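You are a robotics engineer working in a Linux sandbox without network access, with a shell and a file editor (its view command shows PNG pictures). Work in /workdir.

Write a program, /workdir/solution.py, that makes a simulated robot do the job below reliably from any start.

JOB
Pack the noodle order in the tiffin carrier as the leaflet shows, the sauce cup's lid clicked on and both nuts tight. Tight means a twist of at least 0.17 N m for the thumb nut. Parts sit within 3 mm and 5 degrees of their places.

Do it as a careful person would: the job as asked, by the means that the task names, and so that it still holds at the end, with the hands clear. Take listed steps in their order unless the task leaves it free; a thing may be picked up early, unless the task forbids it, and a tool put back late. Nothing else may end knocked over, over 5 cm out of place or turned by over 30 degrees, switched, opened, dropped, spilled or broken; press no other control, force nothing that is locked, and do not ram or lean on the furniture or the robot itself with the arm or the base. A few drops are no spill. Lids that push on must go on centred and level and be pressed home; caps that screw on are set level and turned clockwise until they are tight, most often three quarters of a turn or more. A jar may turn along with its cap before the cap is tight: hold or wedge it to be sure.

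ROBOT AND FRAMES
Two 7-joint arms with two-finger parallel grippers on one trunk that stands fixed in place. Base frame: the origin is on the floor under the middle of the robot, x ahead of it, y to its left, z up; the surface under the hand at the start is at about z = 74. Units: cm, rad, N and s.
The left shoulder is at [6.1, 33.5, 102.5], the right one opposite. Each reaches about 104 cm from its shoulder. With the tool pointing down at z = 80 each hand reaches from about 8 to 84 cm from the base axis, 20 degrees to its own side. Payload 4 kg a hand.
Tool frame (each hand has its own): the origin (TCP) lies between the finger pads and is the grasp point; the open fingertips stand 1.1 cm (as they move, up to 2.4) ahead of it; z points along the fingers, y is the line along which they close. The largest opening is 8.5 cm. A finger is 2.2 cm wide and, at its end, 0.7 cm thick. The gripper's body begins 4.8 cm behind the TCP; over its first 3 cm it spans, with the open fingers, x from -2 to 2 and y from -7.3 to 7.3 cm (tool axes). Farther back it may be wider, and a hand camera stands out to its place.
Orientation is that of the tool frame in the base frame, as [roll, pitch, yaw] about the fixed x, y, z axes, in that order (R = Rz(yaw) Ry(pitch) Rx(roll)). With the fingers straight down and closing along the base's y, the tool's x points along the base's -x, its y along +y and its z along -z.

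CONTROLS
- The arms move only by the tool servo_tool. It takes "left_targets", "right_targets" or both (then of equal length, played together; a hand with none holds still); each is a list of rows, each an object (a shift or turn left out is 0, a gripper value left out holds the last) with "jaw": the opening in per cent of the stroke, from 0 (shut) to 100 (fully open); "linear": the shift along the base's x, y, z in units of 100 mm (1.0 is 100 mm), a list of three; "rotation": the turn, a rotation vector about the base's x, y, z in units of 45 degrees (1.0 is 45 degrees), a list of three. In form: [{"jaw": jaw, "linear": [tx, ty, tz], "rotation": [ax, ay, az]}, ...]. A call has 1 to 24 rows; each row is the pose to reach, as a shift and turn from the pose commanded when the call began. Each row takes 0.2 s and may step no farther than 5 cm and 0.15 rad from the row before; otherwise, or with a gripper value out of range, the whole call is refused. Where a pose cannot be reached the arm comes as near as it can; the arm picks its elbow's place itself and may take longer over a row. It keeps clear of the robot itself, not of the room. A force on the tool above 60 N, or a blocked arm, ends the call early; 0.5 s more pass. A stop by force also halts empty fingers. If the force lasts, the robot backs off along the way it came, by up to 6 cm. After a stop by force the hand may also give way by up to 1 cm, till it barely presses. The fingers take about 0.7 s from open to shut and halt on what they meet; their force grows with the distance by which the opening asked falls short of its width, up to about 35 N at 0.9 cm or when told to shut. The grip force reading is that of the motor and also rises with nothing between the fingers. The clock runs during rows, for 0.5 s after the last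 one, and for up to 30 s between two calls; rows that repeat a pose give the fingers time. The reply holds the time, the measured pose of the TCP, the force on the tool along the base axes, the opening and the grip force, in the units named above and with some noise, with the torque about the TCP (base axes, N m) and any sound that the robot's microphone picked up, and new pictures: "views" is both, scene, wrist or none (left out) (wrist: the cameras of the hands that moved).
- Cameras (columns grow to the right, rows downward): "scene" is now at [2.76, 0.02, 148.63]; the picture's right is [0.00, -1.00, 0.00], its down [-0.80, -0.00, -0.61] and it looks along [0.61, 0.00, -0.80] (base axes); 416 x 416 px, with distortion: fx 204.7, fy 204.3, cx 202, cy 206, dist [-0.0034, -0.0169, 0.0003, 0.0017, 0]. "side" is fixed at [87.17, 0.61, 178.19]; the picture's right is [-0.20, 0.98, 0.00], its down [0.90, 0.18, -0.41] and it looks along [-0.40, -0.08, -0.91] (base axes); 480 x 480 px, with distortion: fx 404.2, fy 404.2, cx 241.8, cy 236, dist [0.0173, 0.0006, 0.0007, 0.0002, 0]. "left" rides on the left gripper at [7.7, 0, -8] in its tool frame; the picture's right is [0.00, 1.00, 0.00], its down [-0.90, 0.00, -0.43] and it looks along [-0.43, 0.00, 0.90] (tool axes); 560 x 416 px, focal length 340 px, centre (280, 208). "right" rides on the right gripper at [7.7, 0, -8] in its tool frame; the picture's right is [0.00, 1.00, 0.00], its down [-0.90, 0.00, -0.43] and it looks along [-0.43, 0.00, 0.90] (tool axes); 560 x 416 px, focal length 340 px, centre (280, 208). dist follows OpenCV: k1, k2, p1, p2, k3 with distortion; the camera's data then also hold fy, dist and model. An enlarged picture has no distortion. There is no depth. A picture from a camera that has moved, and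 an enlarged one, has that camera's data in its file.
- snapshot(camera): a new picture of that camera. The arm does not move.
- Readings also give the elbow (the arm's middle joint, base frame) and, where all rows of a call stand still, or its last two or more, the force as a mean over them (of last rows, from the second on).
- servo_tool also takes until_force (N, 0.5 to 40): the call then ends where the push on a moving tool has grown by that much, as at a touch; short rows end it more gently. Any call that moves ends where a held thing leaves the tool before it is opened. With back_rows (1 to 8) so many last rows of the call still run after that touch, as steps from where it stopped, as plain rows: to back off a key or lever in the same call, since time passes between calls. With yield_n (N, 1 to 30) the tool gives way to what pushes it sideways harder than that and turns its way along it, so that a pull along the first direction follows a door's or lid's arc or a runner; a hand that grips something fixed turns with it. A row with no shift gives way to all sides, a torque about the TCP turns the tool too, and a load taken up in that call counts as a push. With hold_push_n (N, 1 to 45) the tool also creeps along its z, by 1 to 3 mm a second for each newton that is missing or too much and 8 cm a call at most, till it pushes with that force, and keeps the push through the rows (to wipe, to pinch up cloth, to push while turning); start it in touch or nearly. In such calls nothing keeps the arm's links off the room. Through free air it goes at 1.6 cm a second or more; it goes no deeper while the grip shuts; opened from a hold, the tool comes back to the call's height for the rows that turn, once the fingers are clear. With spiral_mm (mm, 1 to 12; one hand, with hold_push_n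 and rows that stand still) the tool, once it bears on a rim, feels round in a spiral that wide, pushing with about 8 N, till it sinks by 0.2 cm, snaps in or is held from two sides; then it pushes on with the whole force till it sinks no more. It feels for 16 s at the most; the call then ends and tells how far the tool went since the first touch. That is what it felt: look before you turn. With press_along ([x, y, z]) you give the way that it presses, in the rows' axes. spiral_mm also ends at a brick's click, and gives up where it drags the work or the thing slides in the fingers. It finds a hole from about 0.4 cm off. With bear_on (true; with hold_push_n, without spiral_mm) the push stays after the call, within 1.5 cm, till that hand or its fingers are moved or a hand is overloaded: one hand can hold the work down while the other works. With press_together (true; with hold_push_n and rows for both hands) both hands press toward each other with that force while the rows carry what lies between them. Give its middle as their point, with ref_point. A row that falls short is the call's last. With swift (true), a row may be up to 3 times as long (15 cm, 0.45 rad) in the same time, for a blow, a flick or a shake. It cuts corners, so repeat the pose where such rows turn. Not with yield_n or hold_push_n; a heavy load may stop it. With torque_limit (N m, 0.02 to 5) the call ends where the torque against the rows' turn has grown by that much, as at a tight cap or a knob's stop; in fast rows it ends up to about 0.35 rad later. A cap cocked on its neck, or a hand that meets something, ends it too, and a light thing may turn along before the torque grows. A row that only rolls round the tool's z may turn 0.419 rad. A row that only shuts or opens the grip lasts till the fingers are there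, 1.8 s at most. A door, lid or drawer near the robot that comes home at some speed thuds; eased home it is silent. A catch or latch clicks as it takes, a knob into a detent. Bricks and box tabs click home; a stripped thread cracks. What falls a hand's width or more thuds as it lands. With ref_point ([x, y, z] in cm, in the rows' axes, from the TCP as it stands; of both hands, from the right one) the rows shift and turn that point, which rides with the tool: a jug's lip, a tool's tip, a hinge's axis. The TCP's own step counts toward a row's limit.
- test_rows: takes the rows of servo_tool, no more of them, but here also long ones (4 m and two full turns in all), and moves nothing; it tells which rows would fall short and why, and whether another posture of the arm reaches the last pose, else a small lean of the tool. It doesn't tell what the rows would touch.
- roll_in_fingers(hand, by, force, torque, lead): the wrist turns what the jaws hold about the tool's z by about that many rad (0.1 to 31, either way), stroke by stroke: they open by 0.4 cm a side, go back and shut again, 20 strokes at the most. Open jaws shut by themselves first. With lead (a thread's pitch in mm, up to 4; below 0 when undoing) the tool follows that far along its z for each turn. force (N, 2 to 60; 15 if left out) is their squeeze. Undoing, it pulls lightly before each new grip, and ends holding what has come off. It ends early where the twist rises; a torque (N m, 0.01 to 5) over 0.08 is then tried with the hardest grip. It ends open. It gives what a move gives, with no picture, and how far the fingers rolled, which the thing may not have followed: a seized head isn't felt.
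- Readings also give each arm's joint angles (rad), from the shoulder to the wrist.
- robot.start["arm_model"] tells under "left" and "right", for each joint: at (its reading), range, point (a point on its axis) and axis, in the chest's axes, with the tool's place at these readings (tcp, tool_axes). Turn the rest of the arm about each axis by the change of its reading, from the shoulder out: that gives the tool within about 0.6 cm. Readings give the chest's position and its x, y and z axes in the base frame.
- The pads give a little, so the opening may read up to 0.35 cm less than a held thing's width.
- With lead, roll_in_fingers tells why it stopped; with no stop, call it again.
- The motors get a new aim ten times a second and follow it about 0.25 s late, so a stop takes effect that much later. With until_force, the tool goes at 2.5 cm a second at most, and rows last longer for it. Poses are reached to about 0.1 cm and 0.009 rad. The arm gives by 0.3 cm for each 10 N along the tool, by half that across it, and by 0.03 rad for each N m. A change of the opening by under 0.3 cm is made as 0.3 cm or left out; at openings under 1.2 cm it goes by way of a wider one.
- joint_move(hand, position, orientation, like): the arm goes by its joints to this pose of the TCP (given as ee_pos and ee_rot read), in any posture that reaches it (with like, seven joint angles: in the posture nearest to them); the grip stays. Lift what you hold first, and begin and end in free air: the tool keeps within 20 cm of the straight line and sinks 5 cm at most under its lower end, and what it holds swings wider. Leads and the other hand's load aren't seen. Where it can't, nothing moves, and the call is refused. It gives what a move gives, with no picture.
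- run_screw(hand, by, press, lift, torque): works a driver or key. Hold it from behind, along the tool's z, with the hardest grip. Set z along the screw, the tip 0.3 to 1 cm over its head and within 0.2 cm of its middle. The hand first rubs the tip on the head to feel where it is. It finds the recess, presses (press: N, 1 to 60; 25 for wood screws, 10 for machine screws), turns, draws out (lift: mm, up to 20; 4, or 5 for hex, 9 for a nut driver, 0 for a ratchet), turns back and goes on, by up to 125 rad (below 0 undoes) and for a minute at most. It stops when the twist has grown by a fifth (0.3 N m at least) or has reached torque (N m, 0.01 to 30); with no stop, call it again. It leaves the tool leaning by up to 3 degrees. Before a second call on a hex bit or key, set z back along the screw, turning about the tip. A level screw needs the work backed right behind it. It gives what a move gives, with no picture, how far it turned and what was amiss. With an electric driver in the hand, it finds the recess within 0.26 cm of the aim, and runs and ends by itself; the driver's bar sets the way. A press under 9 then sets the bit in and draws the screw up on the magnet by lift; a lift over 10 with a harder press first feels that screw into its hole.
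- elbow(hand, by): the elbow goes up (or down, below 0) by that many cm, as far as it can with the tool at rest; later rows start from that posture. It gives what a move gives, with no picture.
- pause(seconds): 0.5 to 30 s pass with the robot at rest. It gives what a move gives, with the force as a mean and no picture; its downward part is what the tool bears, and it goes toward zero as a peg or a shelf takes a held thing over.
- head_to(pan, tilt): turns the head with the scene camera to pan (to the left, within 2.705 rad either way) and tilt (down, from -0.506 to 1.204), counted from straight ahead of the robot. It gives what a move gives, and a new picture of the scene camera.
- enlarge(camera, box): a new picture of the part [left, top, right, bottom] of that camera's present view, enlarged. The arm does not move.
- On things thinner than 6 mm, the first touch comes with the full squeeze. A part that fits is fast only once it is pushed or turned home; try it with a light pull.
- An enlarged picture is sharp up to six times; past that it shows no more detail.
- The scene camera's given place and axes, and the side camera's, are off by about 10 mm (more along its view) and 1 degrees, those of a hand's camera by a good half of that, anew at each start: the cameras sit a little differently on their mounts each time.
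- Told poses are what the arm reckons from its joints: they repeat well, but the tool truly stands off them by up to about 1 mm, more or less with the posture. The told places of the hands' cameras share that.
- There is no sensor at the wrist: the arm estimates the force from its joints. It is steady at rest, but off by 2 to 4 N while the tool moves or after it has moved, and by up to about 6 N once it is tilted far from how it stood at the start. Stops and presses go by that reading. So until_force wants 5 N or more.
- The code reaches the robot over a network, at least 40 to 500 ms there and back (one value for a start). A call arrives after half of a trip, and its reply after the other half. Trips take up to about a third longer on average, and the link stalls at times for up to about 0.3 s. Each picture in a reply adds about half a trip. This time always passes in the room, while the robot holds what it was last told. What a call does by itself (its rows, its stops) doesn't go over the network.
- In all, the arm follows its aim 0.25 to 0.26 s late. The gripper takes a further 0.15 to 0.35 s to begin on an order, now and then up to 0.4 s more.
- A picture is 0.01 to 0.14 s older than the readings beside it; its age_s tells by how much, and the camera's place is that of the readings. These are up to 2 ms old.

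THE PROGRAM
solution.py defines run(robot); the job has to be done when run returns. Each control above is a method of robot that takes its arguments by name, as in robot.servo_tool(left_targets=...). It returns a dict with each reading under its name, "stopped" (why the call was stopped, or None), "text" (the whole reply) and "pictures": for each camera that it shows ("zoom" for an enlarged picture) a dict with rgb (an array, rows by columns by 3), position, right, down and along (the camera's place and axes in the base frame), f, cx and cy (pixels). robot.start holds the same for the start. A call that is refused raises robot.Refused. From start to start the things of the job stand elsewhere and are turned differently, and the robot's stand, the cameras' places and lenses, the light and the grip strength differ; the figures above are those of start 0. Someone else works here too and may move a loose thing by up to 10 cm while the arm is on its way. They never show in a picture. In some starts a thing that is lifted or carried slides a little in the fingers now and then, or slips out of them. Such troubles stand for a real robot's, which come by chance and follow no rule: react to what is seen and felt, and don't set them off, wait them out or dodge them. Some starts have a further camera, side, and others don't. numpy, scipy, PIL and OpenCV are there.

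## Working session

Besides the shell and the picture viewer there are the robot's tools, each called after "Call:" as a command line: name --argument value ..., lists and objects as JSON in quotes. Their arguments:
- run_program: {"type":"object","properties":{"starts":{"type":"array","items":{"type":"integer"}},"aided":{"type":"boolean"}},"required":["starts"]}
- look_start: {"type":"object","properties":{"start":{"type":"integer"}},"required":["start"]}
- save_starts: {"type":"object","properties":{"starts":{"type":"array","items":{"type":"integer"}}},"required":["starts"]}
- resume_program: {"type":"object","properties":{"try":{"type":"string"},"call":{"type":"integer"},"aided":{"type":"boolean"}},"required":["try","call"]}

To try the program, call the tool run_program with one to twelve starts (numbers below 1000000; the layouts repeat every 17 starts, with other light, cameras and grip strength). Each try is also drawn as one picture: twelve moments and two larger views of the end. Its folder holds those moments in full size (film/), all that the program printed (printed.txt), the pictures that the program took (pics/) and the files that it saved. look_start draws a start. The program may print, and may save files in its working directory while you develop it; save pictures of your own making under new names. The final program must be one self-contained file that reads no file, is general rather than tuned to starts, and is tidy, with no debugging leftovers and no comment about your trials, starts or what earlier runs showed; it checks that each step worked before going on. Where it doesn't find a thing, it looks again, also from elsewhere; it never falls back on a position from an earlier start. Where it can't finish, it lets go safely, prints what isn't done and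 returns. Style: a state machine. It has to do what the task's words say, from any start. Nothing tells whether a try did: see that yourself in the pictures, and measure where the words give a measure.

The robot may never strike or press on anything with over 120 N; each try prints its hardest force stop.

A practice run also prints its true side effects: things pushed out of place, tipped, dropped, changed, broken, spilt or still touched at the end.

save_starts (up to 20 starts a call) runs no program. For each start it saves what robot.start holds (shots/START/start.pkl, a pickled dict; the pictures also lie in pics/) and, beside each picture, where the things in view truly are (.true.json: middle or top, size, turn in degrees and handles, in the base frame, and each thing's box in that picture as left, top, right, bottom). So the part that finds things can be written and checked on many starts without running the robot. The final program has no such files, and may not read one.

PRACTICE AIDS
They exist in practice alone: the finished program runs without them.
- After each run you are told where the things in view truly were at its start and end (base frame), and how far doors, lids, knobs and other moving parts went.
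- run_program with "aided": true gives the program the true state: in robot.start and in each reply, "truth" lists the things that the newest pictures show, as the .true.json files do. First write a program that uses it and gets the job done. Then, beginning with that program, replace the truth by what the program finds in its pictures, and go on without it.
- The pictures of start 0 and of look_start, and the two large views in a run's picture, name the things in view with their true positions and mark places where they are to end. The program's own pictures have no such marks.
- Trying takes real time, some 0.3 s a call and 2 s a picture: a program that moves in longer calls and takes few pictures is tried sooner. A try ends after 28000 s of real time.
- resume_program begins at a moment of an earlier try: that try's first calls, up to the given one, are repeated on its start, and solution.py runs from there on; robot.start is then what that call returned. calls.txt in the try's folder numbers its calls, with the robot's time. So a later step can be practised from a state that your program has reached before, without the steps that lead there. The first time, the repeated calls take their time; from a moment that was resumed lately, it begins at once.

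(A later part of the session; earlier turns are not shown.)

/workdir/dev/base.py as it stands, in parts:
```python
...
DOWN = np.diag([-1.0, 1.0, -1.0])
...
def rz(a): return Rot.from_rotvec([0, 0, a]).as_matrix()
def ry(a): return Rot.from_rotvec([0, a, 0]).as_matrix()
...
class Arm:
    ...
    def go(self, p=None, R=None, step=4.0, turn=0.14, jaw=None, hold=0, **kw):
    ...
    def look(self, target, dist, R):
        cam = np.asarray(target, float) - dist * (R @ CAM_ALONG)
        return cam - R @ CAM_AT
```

Call:
run_program --starts '[0]'

```text
start 0: the program ran to its end; ended at 8 s after 10 calls; force stops 0; side effects: none; picture: runs/005_start0/film.png
truly, at the start (base frame, cm): tiffin frame middle [63.9, -1.0, 83.6], turned -5.0 degrees; green tin middle [43.7, 23.7, 76.6], turned 50.0 degrees; yellow tin middle [64.1, -21.3, 76.6], turned -123.0 degrees; red tin middle [64.7, 21.4, 76.6], turned -98.0 degrees; meatball skewer middle [48.7, -4.6, 76.0], turned -5.0 degrees; noodle nest middle [41.9, -14.6, 75.9], turned 68.0 degrees; chilli sauce cup middle [48.4, -38.0, 75.4], turned -62.0 degrees; tiffin lid middle [46.7, -26.6, 75.2], turned 168.0 degrees; carrying handle middle [56.7, 38.2, 77.5], turned -167.0 degrees; cup lid middle [68.6, -40.5, 74.5], turned -67.0 degrees; thumb nut middle [40.1, -41.5, 74.7], turned 150.0 degrees; thumb nut middle [50.9, -45.3, 74.7], turned -58.0 degrees; serving board middle [44.0, -3.0, 74.4], turned -90.0 degrees; handle board middle [28.7, -69.3, 81.3], turned -90.0 degrees
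truly, at the end (base frame, cm): tiffin frame middle [63.9, -1.0, 83.6], turned -5.0 degrees; green tin middle [43.7, 23.7, 76.6], turned 50.0 degrees; yellow tin middle [64.1, -21.3, 76.6], turned -123.0 degrees; red tin middle [64.7, 21.4, 76.6], turned -98.0 degrees; meatball skewer middle [48.7, -4.6, 76.0], turned -5.0 degrees; noodle nest middle [41.9, -14.6, 75.9], turned 68.0 degrees; chilli sauce cup middle [48.4, -38.0, 75.4], turned -62.0 degrees; tiffin lid middle [46.7, -26.6, 75.2], turned 168.0 degrees; carrying handle middle [56.7, 38.2, 77.5], turned -167.0 degrees; cup lid middle [68.6, -40.5, 74.5], turned -67.0 degrees; thumb nut middle [40.1, -41.5, 74.7], turned 150.0 degrees; thumb nut middle [50.9, -45.3, 74.7], turned -58.0 degrees; serving board middle [44.0, -3.0, 74.4], turned -90.0 degrees; leaflet middle [86.2, -12.7, 87.3], turned -87.0 degrees; handle board middle [28.7, -69.3, 81.3], turned -90.0 degrees
[ 58.39581446 -12.7        105.14087242]
```

```bash
cd /workdir; cat > dev/mont.py <<'E'
import sys,cv2,numpy as np
# mont.py out cols scale rot files...
out,cols,scale,rot=sys.argv[1],int(sys.argv[2]),float(sys.argv[3]),int(sys.argv[4])
ims=[]
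for f in sys.argv[5:]:
    i=cv2.imread(f)
    if rot: i=i[::-1,::-1].copy()
    i=cv2.resize(i,None,fx=scale,fy=scale,interpolation=cv2.INTER_AREA if scale<1 else cv2.INTER_CUBIC)
    cv2.putText(i,f.split('/')[-1][:-4],(3,14),0,0.45,(0,255,255),1)
    ims.append(i)
h=max(i.shape[0] for i in ims);w=max(i.shape[1] for i in ims)
rows=(len(ims)+cols-1)//cols
M=np.zeros((rows*h,cols*w,3),np.uint8)
for k,i in enumerate(ims):
    M[k//cols*h:k//cols*h+i.shape[0],k%cols*w:k%cols*w+i.shape[1]]=i
cv2.imwrite(out,M)
E
python3 dev/mont.py pics/m.png 3 1 1 $(ls -r runs/005_start0/pics/*zoom.png)
```

```text
(no output)
```

View /workdir/pics/m.png

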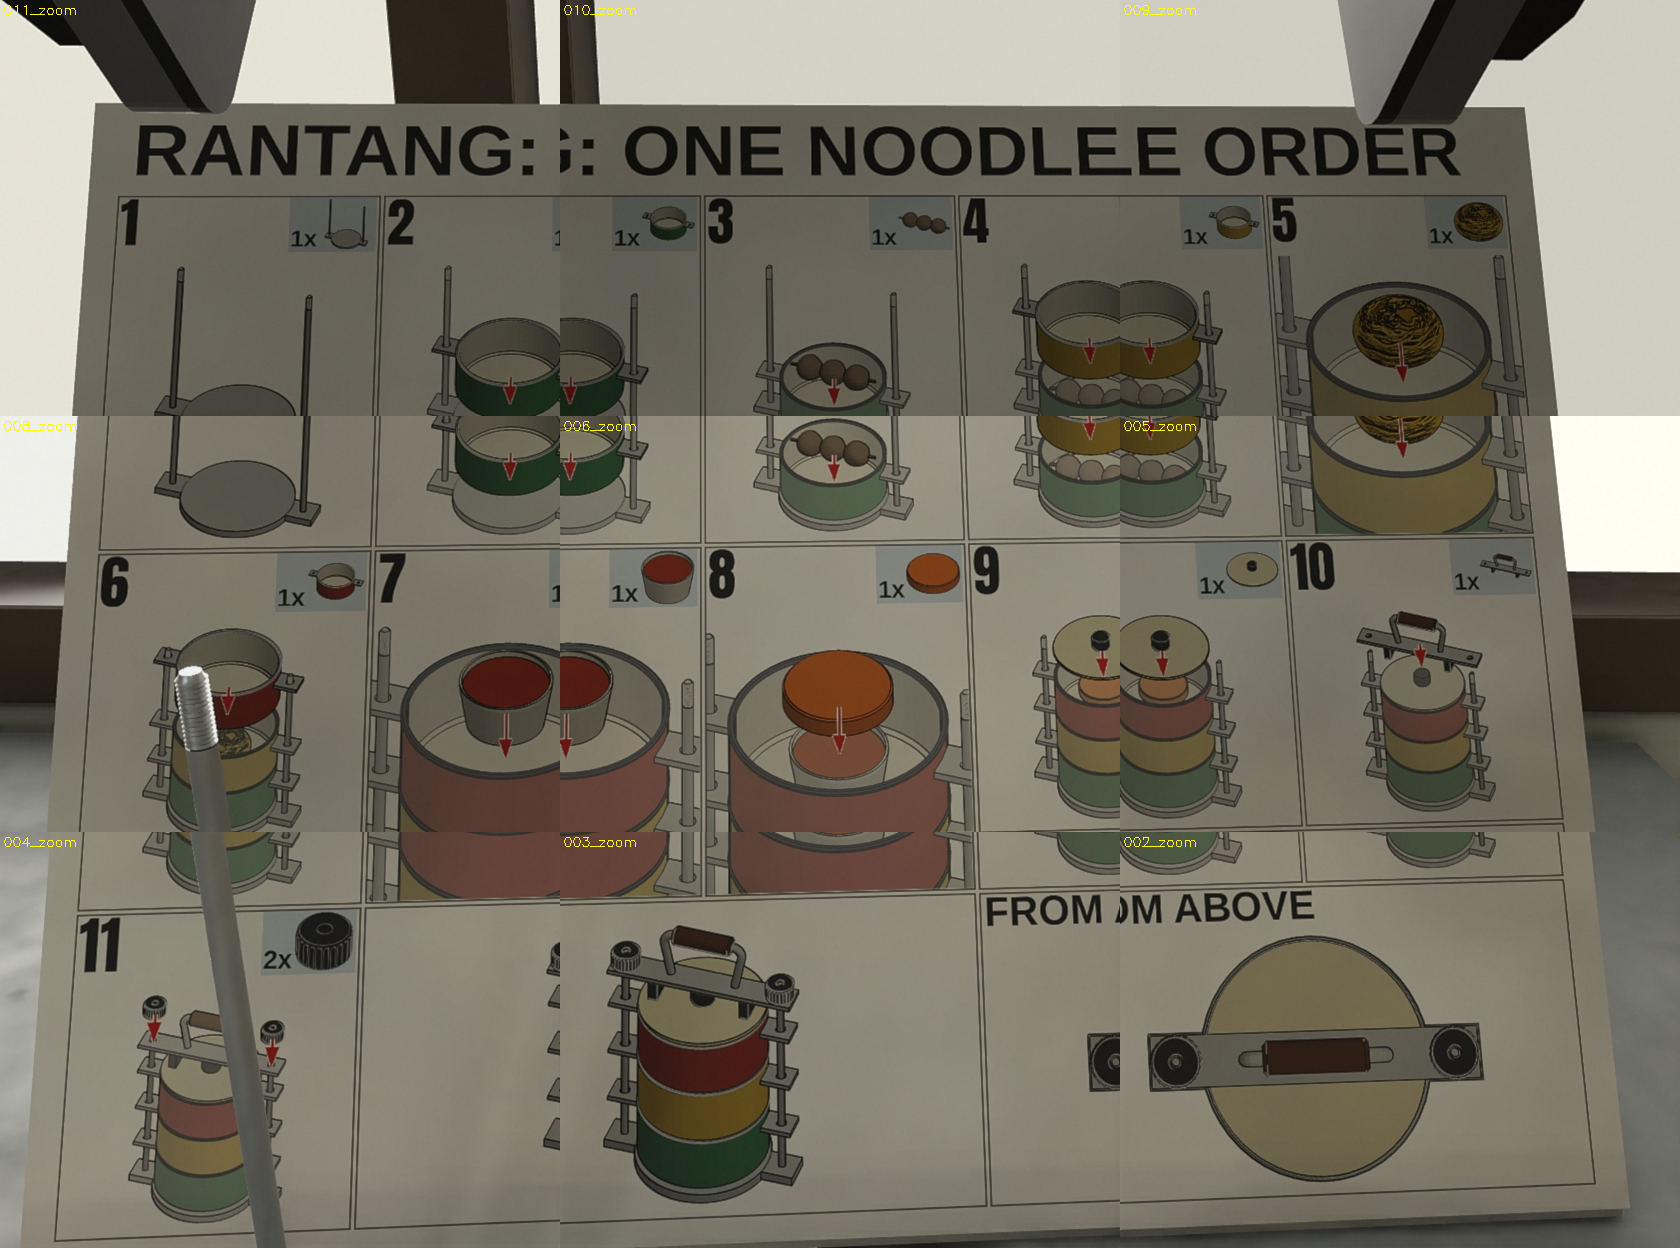

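```bash
cd /workdir; cat > dev/leaf.py <<'E'
import pickle,cv2,numpy as np
for s in range(17):
    d=pickle.load(open(f'shots/{s}/start.pkl','rb'))
    cv2.imwrite(f'pics/s{s}.png',d['pictures']['side']['rgb'][...,::-1])
    cv2.imwrite(f'pics/c{s}.png',d['pictures']['scene']['rgb'][...,::-1])
E
python3 dev/leaf.py; python3 dev/mont.py pics/m.png 4 1 0 pics/s{2,3,4,5,6,7,8,9}.png;  python3 dev/mont.py pics/m2.png 4 1 0 pics/s{10,11,12,13,14,15,16}.png
cat dev/base.py > solution.py; cat >> solution.py <<'E'
def zoomat(robot,A,pic,P,size):
    d=np.array(P)-pic['position']
    z=d@pic['along']; u=pic['cx']+pic['f']*(d@pic['right'])/z; v=pic['cy']+pic['f']*(d@pic['down'])/z
    h=max(35,pic['f']*size/z/2); w=h*560/416
    u=min(max(u,w),560-w); v=min(max(v,h),416-h)
    return robot.enlarge(camera=A.side,box=[int(u-w),int(v-h),int(u+w),int(v+h)])
def shot(robot,A,P,dist,pitch,size,yaw=0):
    R=rz(math.radians(yaw))@ry(-math.radians(pitch-25.5))@DOWN
    p=A.look(P,dist,R)
    r=A.go(p,R,views='wrist',hold=2)
    print(P,p,r['stopped'],A.mp)
    zoomat(robot,A,r['pictures'][A.side],P,size)
    return r['pictures'][A.side]
def run(robot):
    L=Arm(robot,'left'); Rr=Arm(robot,'right')
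    shot(robot,L,[43.7,23.7,77],28,0,16)
    shot(robot,L,[43.7,23.7,77],28,55,12,yaw=-40)
    L.go(L.p+[0,0,12])
    shot(robot,L,[56.7,38.2,77],30,0,17)
    L.go(L.p+[0,0,8])
    shot(robot,L,[56.7,38.2,77.5],30,60,12,yaw=80)
    L.go(L.p+[0,0,18])
    shot(robot,L,[48.7,-4.6,76],24,0,10)
    shot(robot,L,[63.9,-1,75],40,0,17)
    L.go([45,30,105],DOWN)
    shot(robot,Rr,[48.4,-38,75.4],22,0,6)
    shot(robot,Rr,[48.4,-38,75.4],24,65,5)
    shot(robot,Rr,[50.9,-45.3,74.7],22,0,4)
    shot(robot,Rr,[50.9,-45.3,74.7],24,60,4)
    Rr.go(Rr.p+[0,0,6])
    shot(robot,Rr,[68.6,-40.5,74.5],22,0,6)
    shot(robot,Rr,[68.6,-40.5,74.5],26,60,5)
    Rr.go(Rr.p+[0,0,6])
    shot(robot,Rr,[46.7,-26.6,75.2],26,60,9)
    shot(robot,Rr,[41.9,-14.6,75.9],22,0,7)
E
```

```text
(no output)
```

Call:
run_program --starts '[0]'

```text
start 0: the program ran to its end; ended at 73 s after 34 calls; force stops 0; side effects: none; picture: runs/006_start0/film.png
truly, at the start (base frame, cm): tiffin frame middle [63.9, -1.0, 83.6], turned -5.0 degrees; green tin middle [43.7, 23.7, 76.6], turned 50.0 degrees; yellow tin middle [64.1, -21.3, 76.6], turned -123.0 degrees; red tin middle [64.7, 21.4, 76.6], turned -98.0 degrees; meatball skewer middle [48.7, -4.6, 76.0], turned -5.0 degrees; noodle nest middle [41.9, -14.6, 75.9], turned 68.0 degrees; chilli sauce cup middle [48.4, -38.0, 75.4], turned -62.0 degrees; tiffin lid middle [46.7, -26.6, 75.2], turned 168.0 degrees; carrying handle middle [56.7, 38.2, 77.5], turned -167.0 degrees; cup lid middle [68.6, -40.5, 74.5], turned -67.0 degrees; thumb nut middle [40.1, -41.5, 74.7], turned 150.0 degrees; thumb nut middle [50.9, -45.3, 74.7], turned -58.0 degrees; serving board middle [44.0, -3.0, 74.4], turned -90.0 degrees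; handle board middle [28.7, -69.3, 81.3], turned -90.0 degrees
truly, at the end (base frame, cm): tiffin frame middle [58.0, -4.0, 83.6], turned 73.0 degrees; green tin middle [43.7, 23.7, 76.6], turned 50.0 degrees; yellow tin middle [64.1, -21.3, 76.6], turned -123.0 degrees; red tin middle [70.0, 27.8, 76.6], turned -102.0 degrees; meatball skewer middle [47.4, -5.0, 76.1], turned -33.0 degrees; noodle nest middle [41.9, -14.6, 75.9], turned 68.0 degrees; chilli sauce cup middle [48.4, -38.0, 75.4], turned -62.0 degrees; tiffin lid middle [46.7, -26.6, 75.2], turned 168.0 degrees; carrying handle middle [56.7, 38.2, 77.5], turned -167.0 degrees; cup lid middle [68.6, -40.5, 74.5], turned -67.0 degrees; thumb nut middle [40.1, -41.5, 74.7], turned 150.0 degrees; thumb nut middle [50.9, -45.3, 74.7], turned -58.0 degrees; serving board middle [44.0, -3.0, 74.4], turned -90.0 degrees; leaflet middle [86.2, -12.7, 87.3], turned -87.0 degrees
[43.7, 23.7, 77] [47.20627574 23.7        94.46462042] None [47.25 23.76 94.44]
[43.7, 23.7, 77] [34.28143579 31.60311375 89.88946768] None [34.3  31.61 89.91]
[56.7, 38.2, 77] [60.20630845 38.2        96.46463742] None [60.13 38.18 96.42]
[56.7, 38.2, 77.5] [54.0772672  23.32574313 90.2688709 ] None [53.98 23.36 82.19]
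[48.7, -4.6, 76] [52.20621034 -4.6        89.4645864 ] None [52.15 -4.52 81.45]
[63.9, -1, 75] [ 67.40647196  -1.         104.46472247] None [55.71 -3.82 84.87]
[48.4, -38, 75.4] [ 51.90617764 -38.          86.86456939] None [ 51.89 -37.96  86.92]
[48.4, -38, 75.4] [ 37.67872902 -38.          84.26808583] None [ 40.83 -37.99  84.88]
[50.9, -45.3, 74.7] [ 54.40617764 -45.3         86.16456939] None [ 56.7  -44.96  86.71]
[50.9, -45.3, 74.7] [ 40.9924313  -45.3         84.46876042] None [ 43.3 -44.9  85. ]
[68.6, -40.5, 74.5] [ 72.10617764 -40.5         85.96456939] None [ 66.29 -41.42  87.63]
[68.6, -40.5, 74.5] [ 56.96038211 -40.5         85.26879725] None [ 51.13 -41.44  86.98]
[46.7, -26.6, 75.2] [ 35.06038211 -26.6         85.96879725] None [ 44.8  -37.31  91.48]
[41.9, -14.6, 75.9] [ 45.40617764 -14.6         87.36456939] None [ 55.14 -25.26  92.87]
```

View /workdir/pics/m.png

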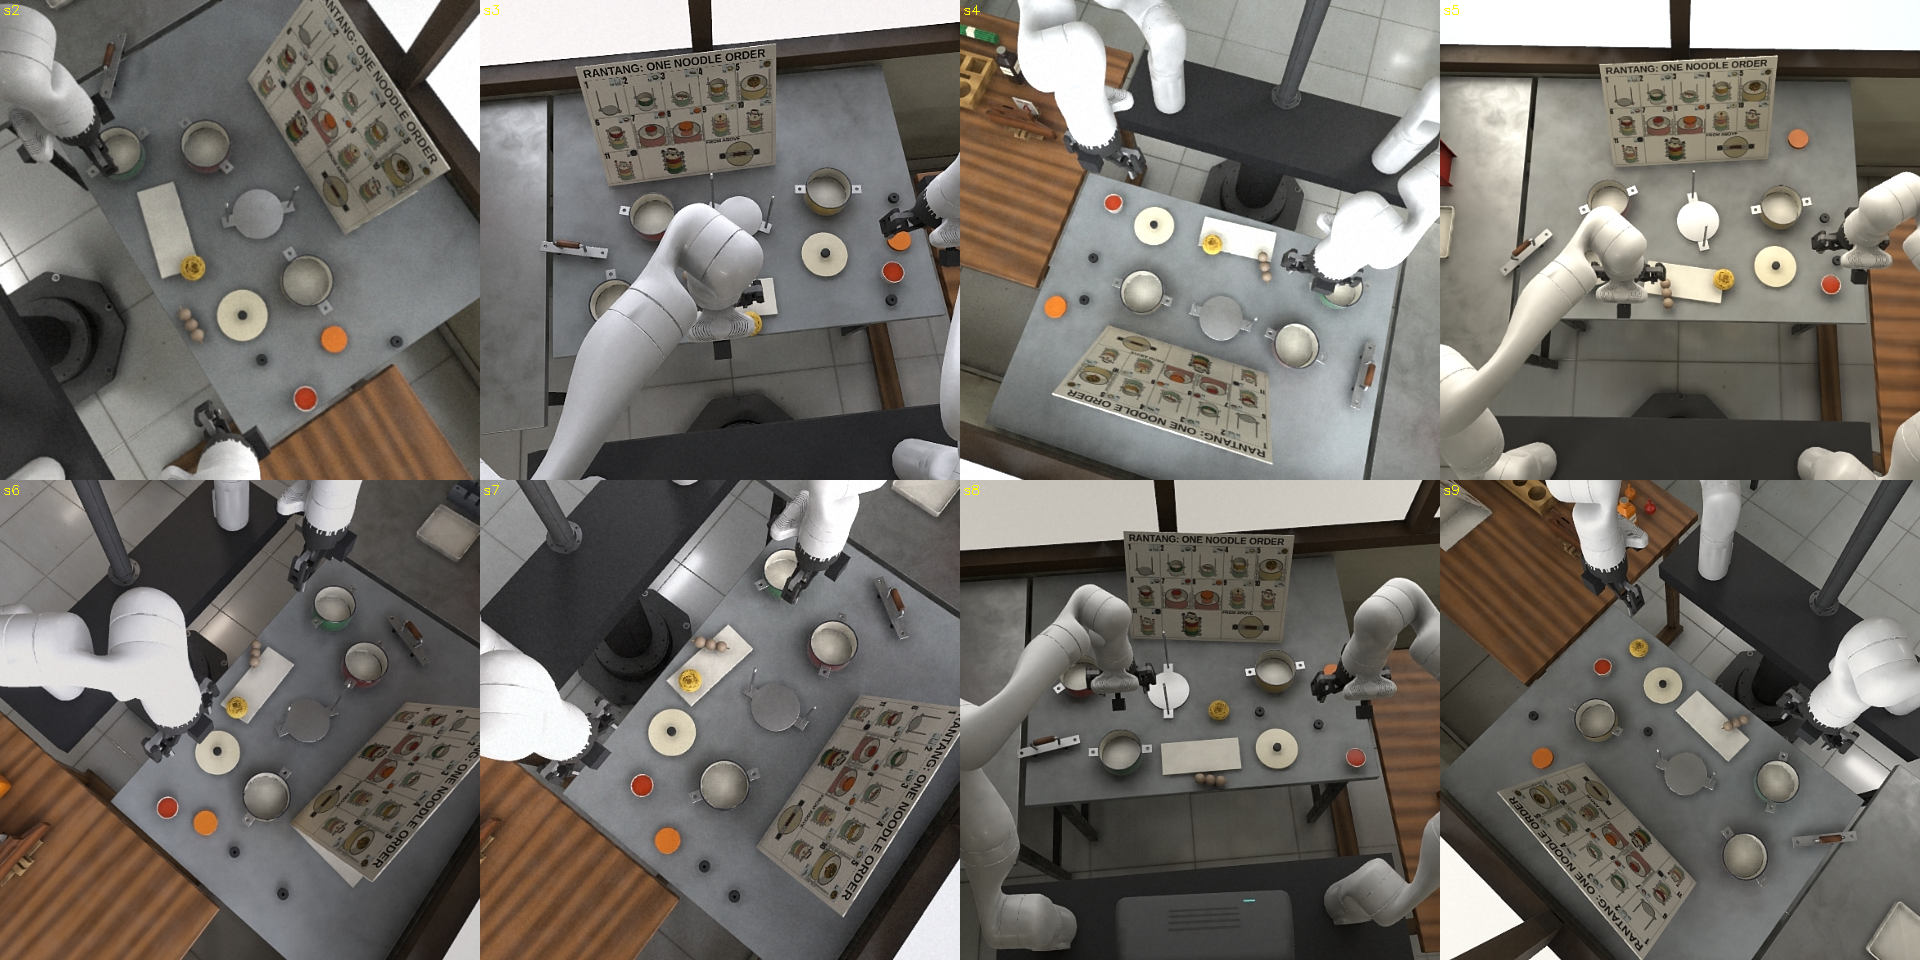

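View /workdir/pics/m2.png

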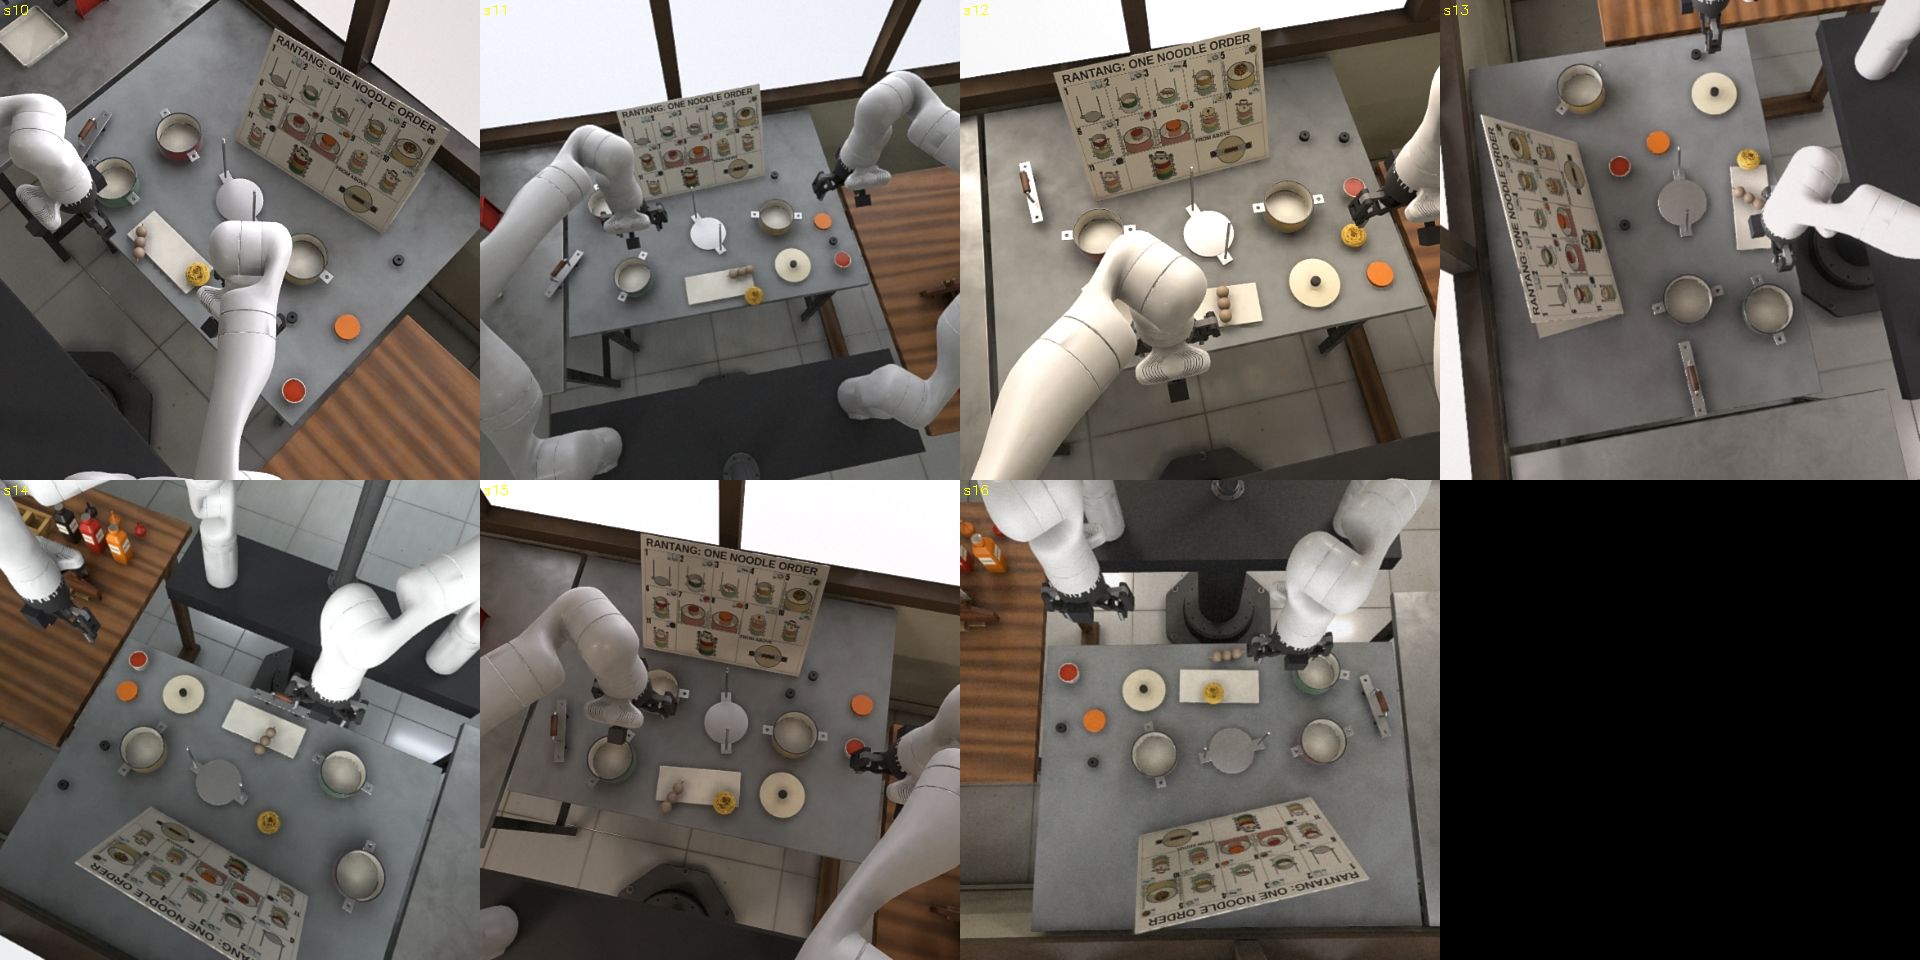

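```bash
cd /workdir; cat runs/006_start0/calls.txt | tr '\n' ';'; python3 dev/mont.py pics/m.png 3 1 0 $(ls runs/006_start0/pics/*zoom.png | head -14)
```

```text
1 2.1 s servo_tool;2 2.7 s enlarge;3 6.2 s servo_tool;4 6.8 s enlarge;5 8.7 s servo_tool;6 13.0 s servo_tool;7 13.6 s enlarge;8 14.9 s servo_tool;9 18.8 s servo_tool;10 19.4 s enlarge;11 21.7 s servo_tool;12 25.6 s servo_tool;13 26.2 s enlarge;14 28.4 s servo_tool;15 29.0 s enlarge;16 33.2 s servo_tool;17 35.3 s servo_tool;18 35.9 s enlarge;19 39.7 s servo_tool;20 40.3 s enlarge;21 45.5 s servo_tool;22 46.0 s enlarge;23 49.6 s servo_tool;24 50.2 s enlarge;25 51.8 s servo_tool;26 55.7 s servo_tool;27 56.3 s enlarge;28 60.9 s servo_tool;29 61.5 s enlarge;30 64.2 s servo_tool;31 67.8 s servo_tool;32 68.4 s enlarge;33 71.8 s servo_tool;34 72.4 s enlarge;
```

View /workdir/pics/m.png

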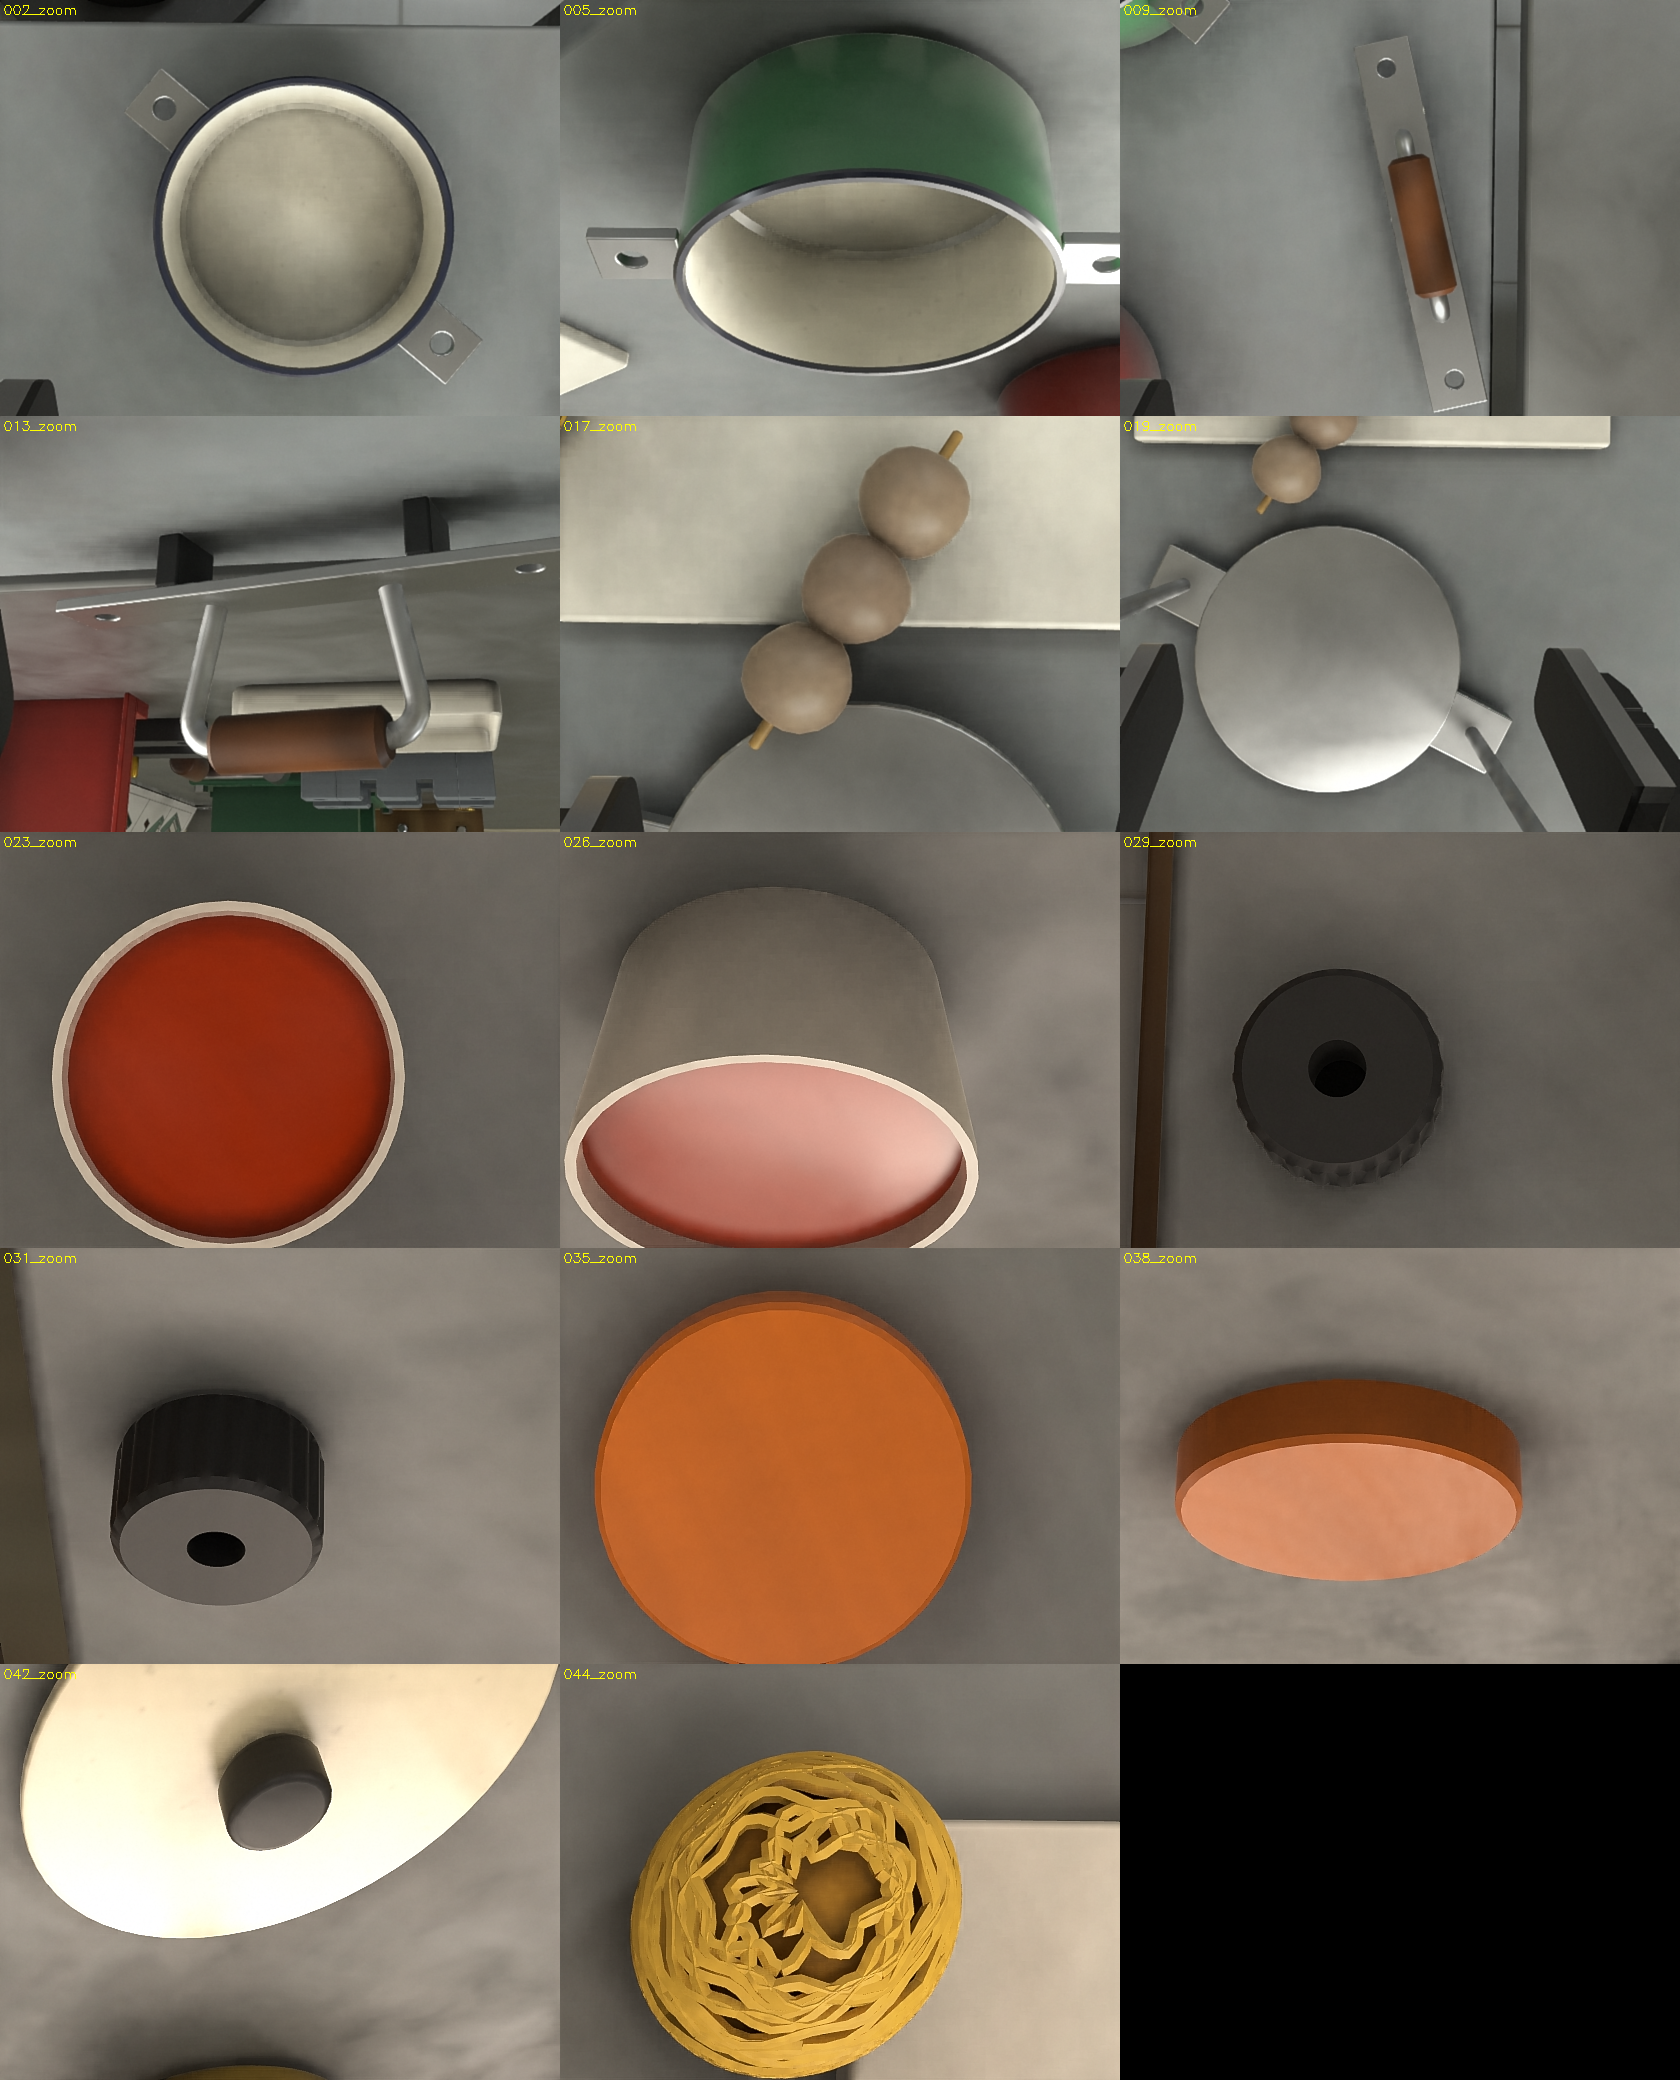

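```bash
cd /workdir; cat > dev/kin.py <<'E'
import pickle, numpy as np, math
from scipy.spatial.transform import Rotation as Rot
def fk(m,q):
    R=np.eye(3);t=np.zeros(3);P=[];A=[]
    for i in range(7):
        a=np.array(m['axis'][i]);a/=np.linalg.norm(a);p=np.array(m['point'][i])
        P.append(R@p+t);A.append(R@a)
        Ri=Rot.from_rotvec(a*(q[i]-m['at'][i])).as_matrix()
        t=t+R@(p-Ri@p);R=R@Ri
    return R@np.array(m['tcp'])+t,R@np.array(m['tool_axes']).T,np.array(P),np.array(A)
np.set_printoptions(precision=3,suppress=True,linewidth=150)
for s in (0,1):
  d=pickle.load(open(f'shots/{s}/start.pkl','rb'))
  for side in ('left','right'):
    m=d['arm_model'][side]
    p,R,P,A=fk(m,np.zeros(7))
    print(side,p,'\n',R,'\n',np.hstack([P,A]))
E
python3 dev/kin.py
```

```text
left [  6.017  32.871 104.458] 
 [[-1.  0.  0.]
 [-0. -1. -0.]
 [ 0. -0.  1.]] 
 [[  6.     33.    -12.84    0.      0.     -1.   ]
 [  5.998  33.536  -0.      0.      1.      0.   ]
 [  5.998  34.172  21.04    0.      0.      1.   ]
 [  6.005  33.537  42.076  -0.      1.      0.   ]
 [  6.007  32.901  62.909   0.     -0.      1.   ]
 [  6.011  32.877  73.508   0.      1.      0.   ]
 [  6.015  32.866  90.248   0.     -0.      1.   ]]
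right [  5.996 -32.863 104.454] 
 [[-1. -0.  0.]
 [ 0. -1.  0.]
 [ 0.  0.  1.]] 
 [[  6.    -33.    -12.84    0.      0.      1.   ]
 [  5.996 -33.541   0.      0.      1.      0.   ]
 [  5.997 -34.176  21.039   0.      0.     -1.   ]
 [  6.001 -33.538  42.073   0.      1.      0.   ]
 [  5.999 -32.897  62.918  -0.     -0.     -1.   ]
 [  5.993 -32.879  73.504   0.      1.     -0.   ]
 [  5.992 -32.866  90.254  -0.     -0.     -1.   ]]
left [  6.     32.862 104.469] 
 [[-1. -0. -0.]
 [ 0. -1. -0.]
 [-0. -0.  1.]] 
 [[  6.     33.    -12.84    0.      0.     -1.   ]
 [  5.996  33.541   0.      0.      1.      0.   ]
 [  5.999  34.176  21.039   0.     -0.      1.   ]
 [  5.999  33.535  42.08   -0.      1.      0.   ]
 [  6.004  32.902  62.924  -0.     -0.      1.   ]
 [  6.001  32.878  73.519   0.      1.      0.   ]
 [  6.002  32.862  90.269  -0.     -0.      1.   ]]
right [  6.012 -32.881 104.471] 
 [[-1.  0.  0.]
 [-0. -1.  0.]
 [ 0.  0.  1.]] 
 [[  6.    -33.    -12.84    0.      0.      1.   ]
 [  5.997 -33.538  -0.     -0.      1.      0.   ]
 [  6.    -34.179  21.035  -0.     -0.     -1.   ]
 [  6.004 -33.545  42.078  -0.      1.     -0.   ]
 [  6.007 -32.904  62.924  -0.     -0.     -1.   ]
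 [  6.007 -32.887  73.521  -0.      1.     -0.   ]
 [  6.012 -32.874  90.261  -0.     -0.     -1.   ]]
```

```bash
cd /workdir; cat > dev/base.py <<'E'
import math
import numpy as np
import cv2
from scipy.spatial.transform import Rotation as Rot

DOWN = np.diag([-1.0, 1.0, -1.0])
CAM_AT = np.array([7.7, 0.0, -8.0])
CAM_ALONG = np.array([-0.4305, 0.0, 0.9026])
np.set_printoptions(precision=2,suppress=True,linewidth=150)
def rz(a): return Rot.from_rotvec([0, 0, a]).as_matrix()
def ry(a): return Rot.from_rotvec([0, a, 0]).as_matrix()
def rx(a): return Rot.from_rotvec([a, 0, 0]).as_matrix()
def wrap(a): return (a+math.pi)%(2*math.pi)-math.pi
def ori(yaw,pitch=0,roll=0): return rz(math.radians(yaw))@ry(-math.radians(pitch))@rx(math.radians(roll))@DOWN
LOG=[]
class Arm:
    def __init__(self, robot, side):
        self.robot, self.side = robot, side
        self.take(robot.start)
    def take(self, r):
        self.last = r
        s = self.side
        self.p = np.array(r[s + '_ee_pos'], float)
        self.R = Rot.from_euler('xyz', r[s + '_ee_rot']).as_matrix()
        self.F = np.array(r.get(s+'_mean force',r[s + '_wrist_force']), float)
        self.T = np.array(r[s + '_torque'], float)
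        self.opening = r[s + '_opening']
        self.q = np.array(r[s + '_joint angles'])
        self.elbow=np.array(r[s+'_elbow'])
        if r.get('pictures'): LOG.append(r)
        return r
    def go(self, p=None, R=None, step=4.0, turn=0.13, jaw=None, hold=0, long=False, **kw):
        p0,R0=self.p.copy(),self.R.copy()
        p = p0 if p is None else np.asarray(p, float)
        R = R0 if R is None else R
        w=Rot.from_matrix(R@R0.T).as_rotvec()
        if long: w=w*(1-2*math.pi/np.linalg.norm(w))
        n = max(1, int(math.ceil(max(np.linalg.norm(p-p0) / step, np.linalg.norm(w) / turn))))
        path=[(p0+(p-p0)*k/n,Rot.from_rotvec(w*k/n).as_matrix()@R0) for k in range(1,n+1)]
        path+=[path[-1]]*hold
        while path:
            part,path=path[:22],path[22:]
            rows=[{'linear':list((a-self.p)/10),'rotation':list(Rot.from_matrix(b@self.R.T).as_rotvec()/(math.pi/4))} for a,b in part]
            if jaw is not None: rows[0]['jaw']=jaw
            k2=dict(kw)
            if path: k2.pop('views',None)
            r=self.take(self.robot.servo_tool(**{self.side + '_targets': rows}, **k2))
            if r['stopped']: break
        e=np.linalg.norm(self.p-p); er=Rot.from_matrix(R@self.R.T).magnitude()
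        print('%6.1f'%r['time'],self.side[0],self.p,'err',self.p-p,'%.3f'%er,'q',self.q,'el',self.elbow,'F',self.F,'op',self.opening,r['stopped'] or '', extra(r))
        return r
    def jaw(self,j,n=4,**kw):
        r=self.take(self.robot.servo_tool(**{self.side + '_targets':[{'jaw':j}]*n},**kw))
        print('%6.1f'%r['time'],self.side[0],'jaw',j,self.opening,r[self.side+'_gripper_force'],'F',self.F,r['stopped'] or '',extra(r))
        return r
    def look(self, target, dist, R):
        cam = np.asarray(target, float) - dist * (R @ CAM_ALONG)
        return cam - R @ CAM_AT
    def zoom(self,box):
        return self.take(self.robot.enlarge(camera=self.side,box=[int(b) for b in box]))
    def zoomat(self,P,size):
        cp=self.p+self.R@CAM_AT
        d=self.R.T@(np.array(P)-cp)
        z=d@CAM_ALONG; u=280+340.1*d[1]/z; v=208+340.1*(d@np.array([-0.9026,0,-0.4305]))/z
        h=min(208,max(35,340*size/z/2)); w=h*560/416
        u=min(max(u,w),560-w); v=min(max(v,h),416-h)
        return self.zoom([u-w,v-h,u+w,v+h])
def extra(r):
    return ' | '.join(l for l in r['text'].split('\n') if not (l.startswith(('time:','left_','right_','chest','head pan')) or 'joints allow' in l))
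def save():
    import pickle
    pickle.dump(LOG,open('log.pkl','wb'))
E
cat dev/base.py > solution.py; cat >> solution.py <<'E'
def run(robot):
    L=Arm(robot,'left'); Rr=Arm(robot,'right')
    V=dict(views='wrist',hold=2)
    Rr.go([45,-50,104],ori(0))
    # fingers
    L.go([42,8,102],ori(0),**V)
    for j in (100,50,20):
        L.jaw(j,6,views='wrist')
        h=8.5*j/200
        for s in (-1,1):
            u=280+s*340*(h+0.3)/10.8
            L.zoom([u-70,270,u+70,374])
    L.jaw(100)
    for yaw,pitch,roll,z in ((0,0,0,94),(60,0,0,94),(120,0,0,92),(180,0,0,94),(240,0,0,94),(240,20,0,92),(120,15,15,96),(30,0,-20,90)):
        R=ori(yaw,pitch,roll); T=np.array([43.7,23.7,78])
        d=(z+8-78)/0.9
        L.go(L.look(T,d,R),R,**V); L.zoomat(T,15)
    L.go([50,30,100],ori(30))
    for yaw,pitch,roll,z in ((60,0,0,94),(110,0,0,92),(240,0,0,94)):
        R=ori(yaw,pitch,roll); T=np.array([56.7,38.2,77])
        d=(z+8-77)/0.9
        L.go(L.look(T,d,R),R,**V); L.zoomat(T,16)
    L.go([45,30,104],ori(120))
    for yaw,p in ((90,[60,-8,98]),(20,[52,-3,98]),(180,[60,-1,98]),(260,[58,6,98])):
        L.go(p,ori(yaw),**V)
        L.zoomat([63.9,-1,75],14)
    L.go([45,20,104],ori(160))
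    L.go([40,45,104],ori(90))
    Rr.go([45,-30,100],ori(60),**V)
    for j in (100,50,20):
        Rr.jaw(j,6,views='wrist')
        h=8.5*j/200
        for s in (-1,1):
            u=280+s*340*(h+0.3)/10.8
            Rr.zoom([u-70,270,u+70,374])
    Rr.jaw(100)
    for yaw,pitch,roll,z in ((60,0,0,94),(120,0,0,90),(180,0,0,94),(240,0,0,94),(290,0,0,92),(240,20,0,92),(120,15,15,96),(60,0,-20,90)):
        R=ori(yaw,pitch,roll); T=np.array([46.7,-31,75])
        d=(z+8-75)/0.9
        Rr.go(Rr.look(T,d,R),R,**V); Rr.zoomat(T,17)
    r=robot.enlarge(camera='side',box=[60,100,260,300]); LOG.append(r)
    save()
E
```

```text
(no output)
```

Call:
run_program --starts '[0]' --aided true

```text
start 0: the program crashed; ended at 7 s after 4 calls; force stops 0; side effects: none; picture: runs/007_start0/film.png
truly, at the start (base frame, cm): tiffin frame middle [63.9, -1.0, 83.6], turned -5.0 degrees; green tin middle [43.7, 23.7, 76.6], turned 50.0 degrees; yellow tin middle [64.1, -21.3, 76.6], turned -123.0 degrees; red tin middle [64.7, 21.4, 76.6], turned -98.0 degrees; meatball skewer middle [48.7, -4.6, 76.0], turned -5.0 degrees; noodle nest middle [41.9, -14.6, 75.9], turned 68.0 degrees; chilli sauce cup middle [48.4, -38.0, 75.4], turned -62.0 degrees; tiffin lid middle [46.7, -26.6, 75.2], turned 168.0 degrees; carrying handle middle [56.7, 38.2, 77.5], turned -167.0 degrees; cup lid middle [68.6, -40.5, 74.5], turned -67.0 degrees; thumb nut middle [40.1, -41.5, 74.7], turned 150.0 degrees; thumb nut middle [50.9, -45.3, 74.7], turned -58.0 degrees; serving board middle [44.0, -3.0, 74.4], turned -90.0 degrees; handle board middle [28.7, -69.3, 81.3], turned -90.0 degrees
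truly, at the end (base frame, cm): tiffin frame middle [63.9, -1.0, 83.6], turned -5.0 degrees; green tin middle [43.7, 23.7, 76.6], turned 50.0 degrees; yellow tin middle [64.1, -21.3, 76.6], turned -123.0 degrees; red tin middle [64.7, 21.4, 76.6], turned -98.0 degrees; meatball skewer middle [48.7, -4.6, 76.0], turned -5.0 degrees; noodle nest middle [41.9, -14.6, 75.9], turned 68.0 degrees; chilli sauce cup middle [48.4, -38.0, 75.4], turned -62.0 degrees; tiffin lid middle [46.7, -26.6, 75.2], turned 168.0 degrees; carrying handle middle [56.7, 38.2, 77.5], turned -167.0 degrees; cup lid middle [68.6, -40.5, 74.5], turned -67.0 degrees; thumb nut middle [40.1, -41.5, 74.7], turned 150.0 degrees; thumb nut middle [50.9, -45.3, 74.7], turned -58.0 degrees; serving board middle [44.0, -3.0, 74.4], turned -90.0 degrees; handle board middle [28.7, -69.3, 81.3], turned -90.0 degrees; table number middle [23.7, -69.3, 79.3], turned -90.0 degrees; slotted stand middle [26.5, -69.3, 76.0], turned -90.0 degrees
   1.7 r [ 44.98 -49.95 103.98] err [-0.02  0.05 -0.02] 0.002 q [ 0.39  0.47  1.24  1.56 -0.45  1.43 -2.26] el [ 24.61 -26.38 139.69] F [-1.  -0.1  0.4] op 8.52  
   3.4 l [ 42.04   8.   102.06] err [0.04 0.   0.06] 0.003 q [ 0.3   0.37 -0.44  1.52  0.16  1.28  2.39] el [ 20.5   29.21 141.79] F [-0.19  1.66  0.19] op 8.52  
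   5.7 l jaw 100 8.52 0.0 F [-0.01  1.91  0.48]  
Traceback (most recent call last):
  File "solution.py", line 84, in run
    L.zoom([u-70,270,u+70,374])
    ~~~~~~^^^^^^^^^^^^^^^^^^^^^
  File "solution.py", line 60, in zoom
    return self.take(self.robot.enlarge(camera=self.side,box=[int(b) for b in box]))
           ~~~~~~~~~^^^^^^^^^^^^^^^^^^^^^^^^^^^^^^^^^^^^^^^^^^^^^^^^^^^^^^^^^^^^^^^^
  File "solution.py", line 23, in take
    self.p = np.array(r[s + '_ee_pos'], float)
                      ~^^^^^^^^^^^^^^^
KeyError: 'left_ee_pos'
```

```bash
ls /workdir/runs/007_start0
```

```text
calls.txt
film
film.png
pics
printed.txt
solution.py
```

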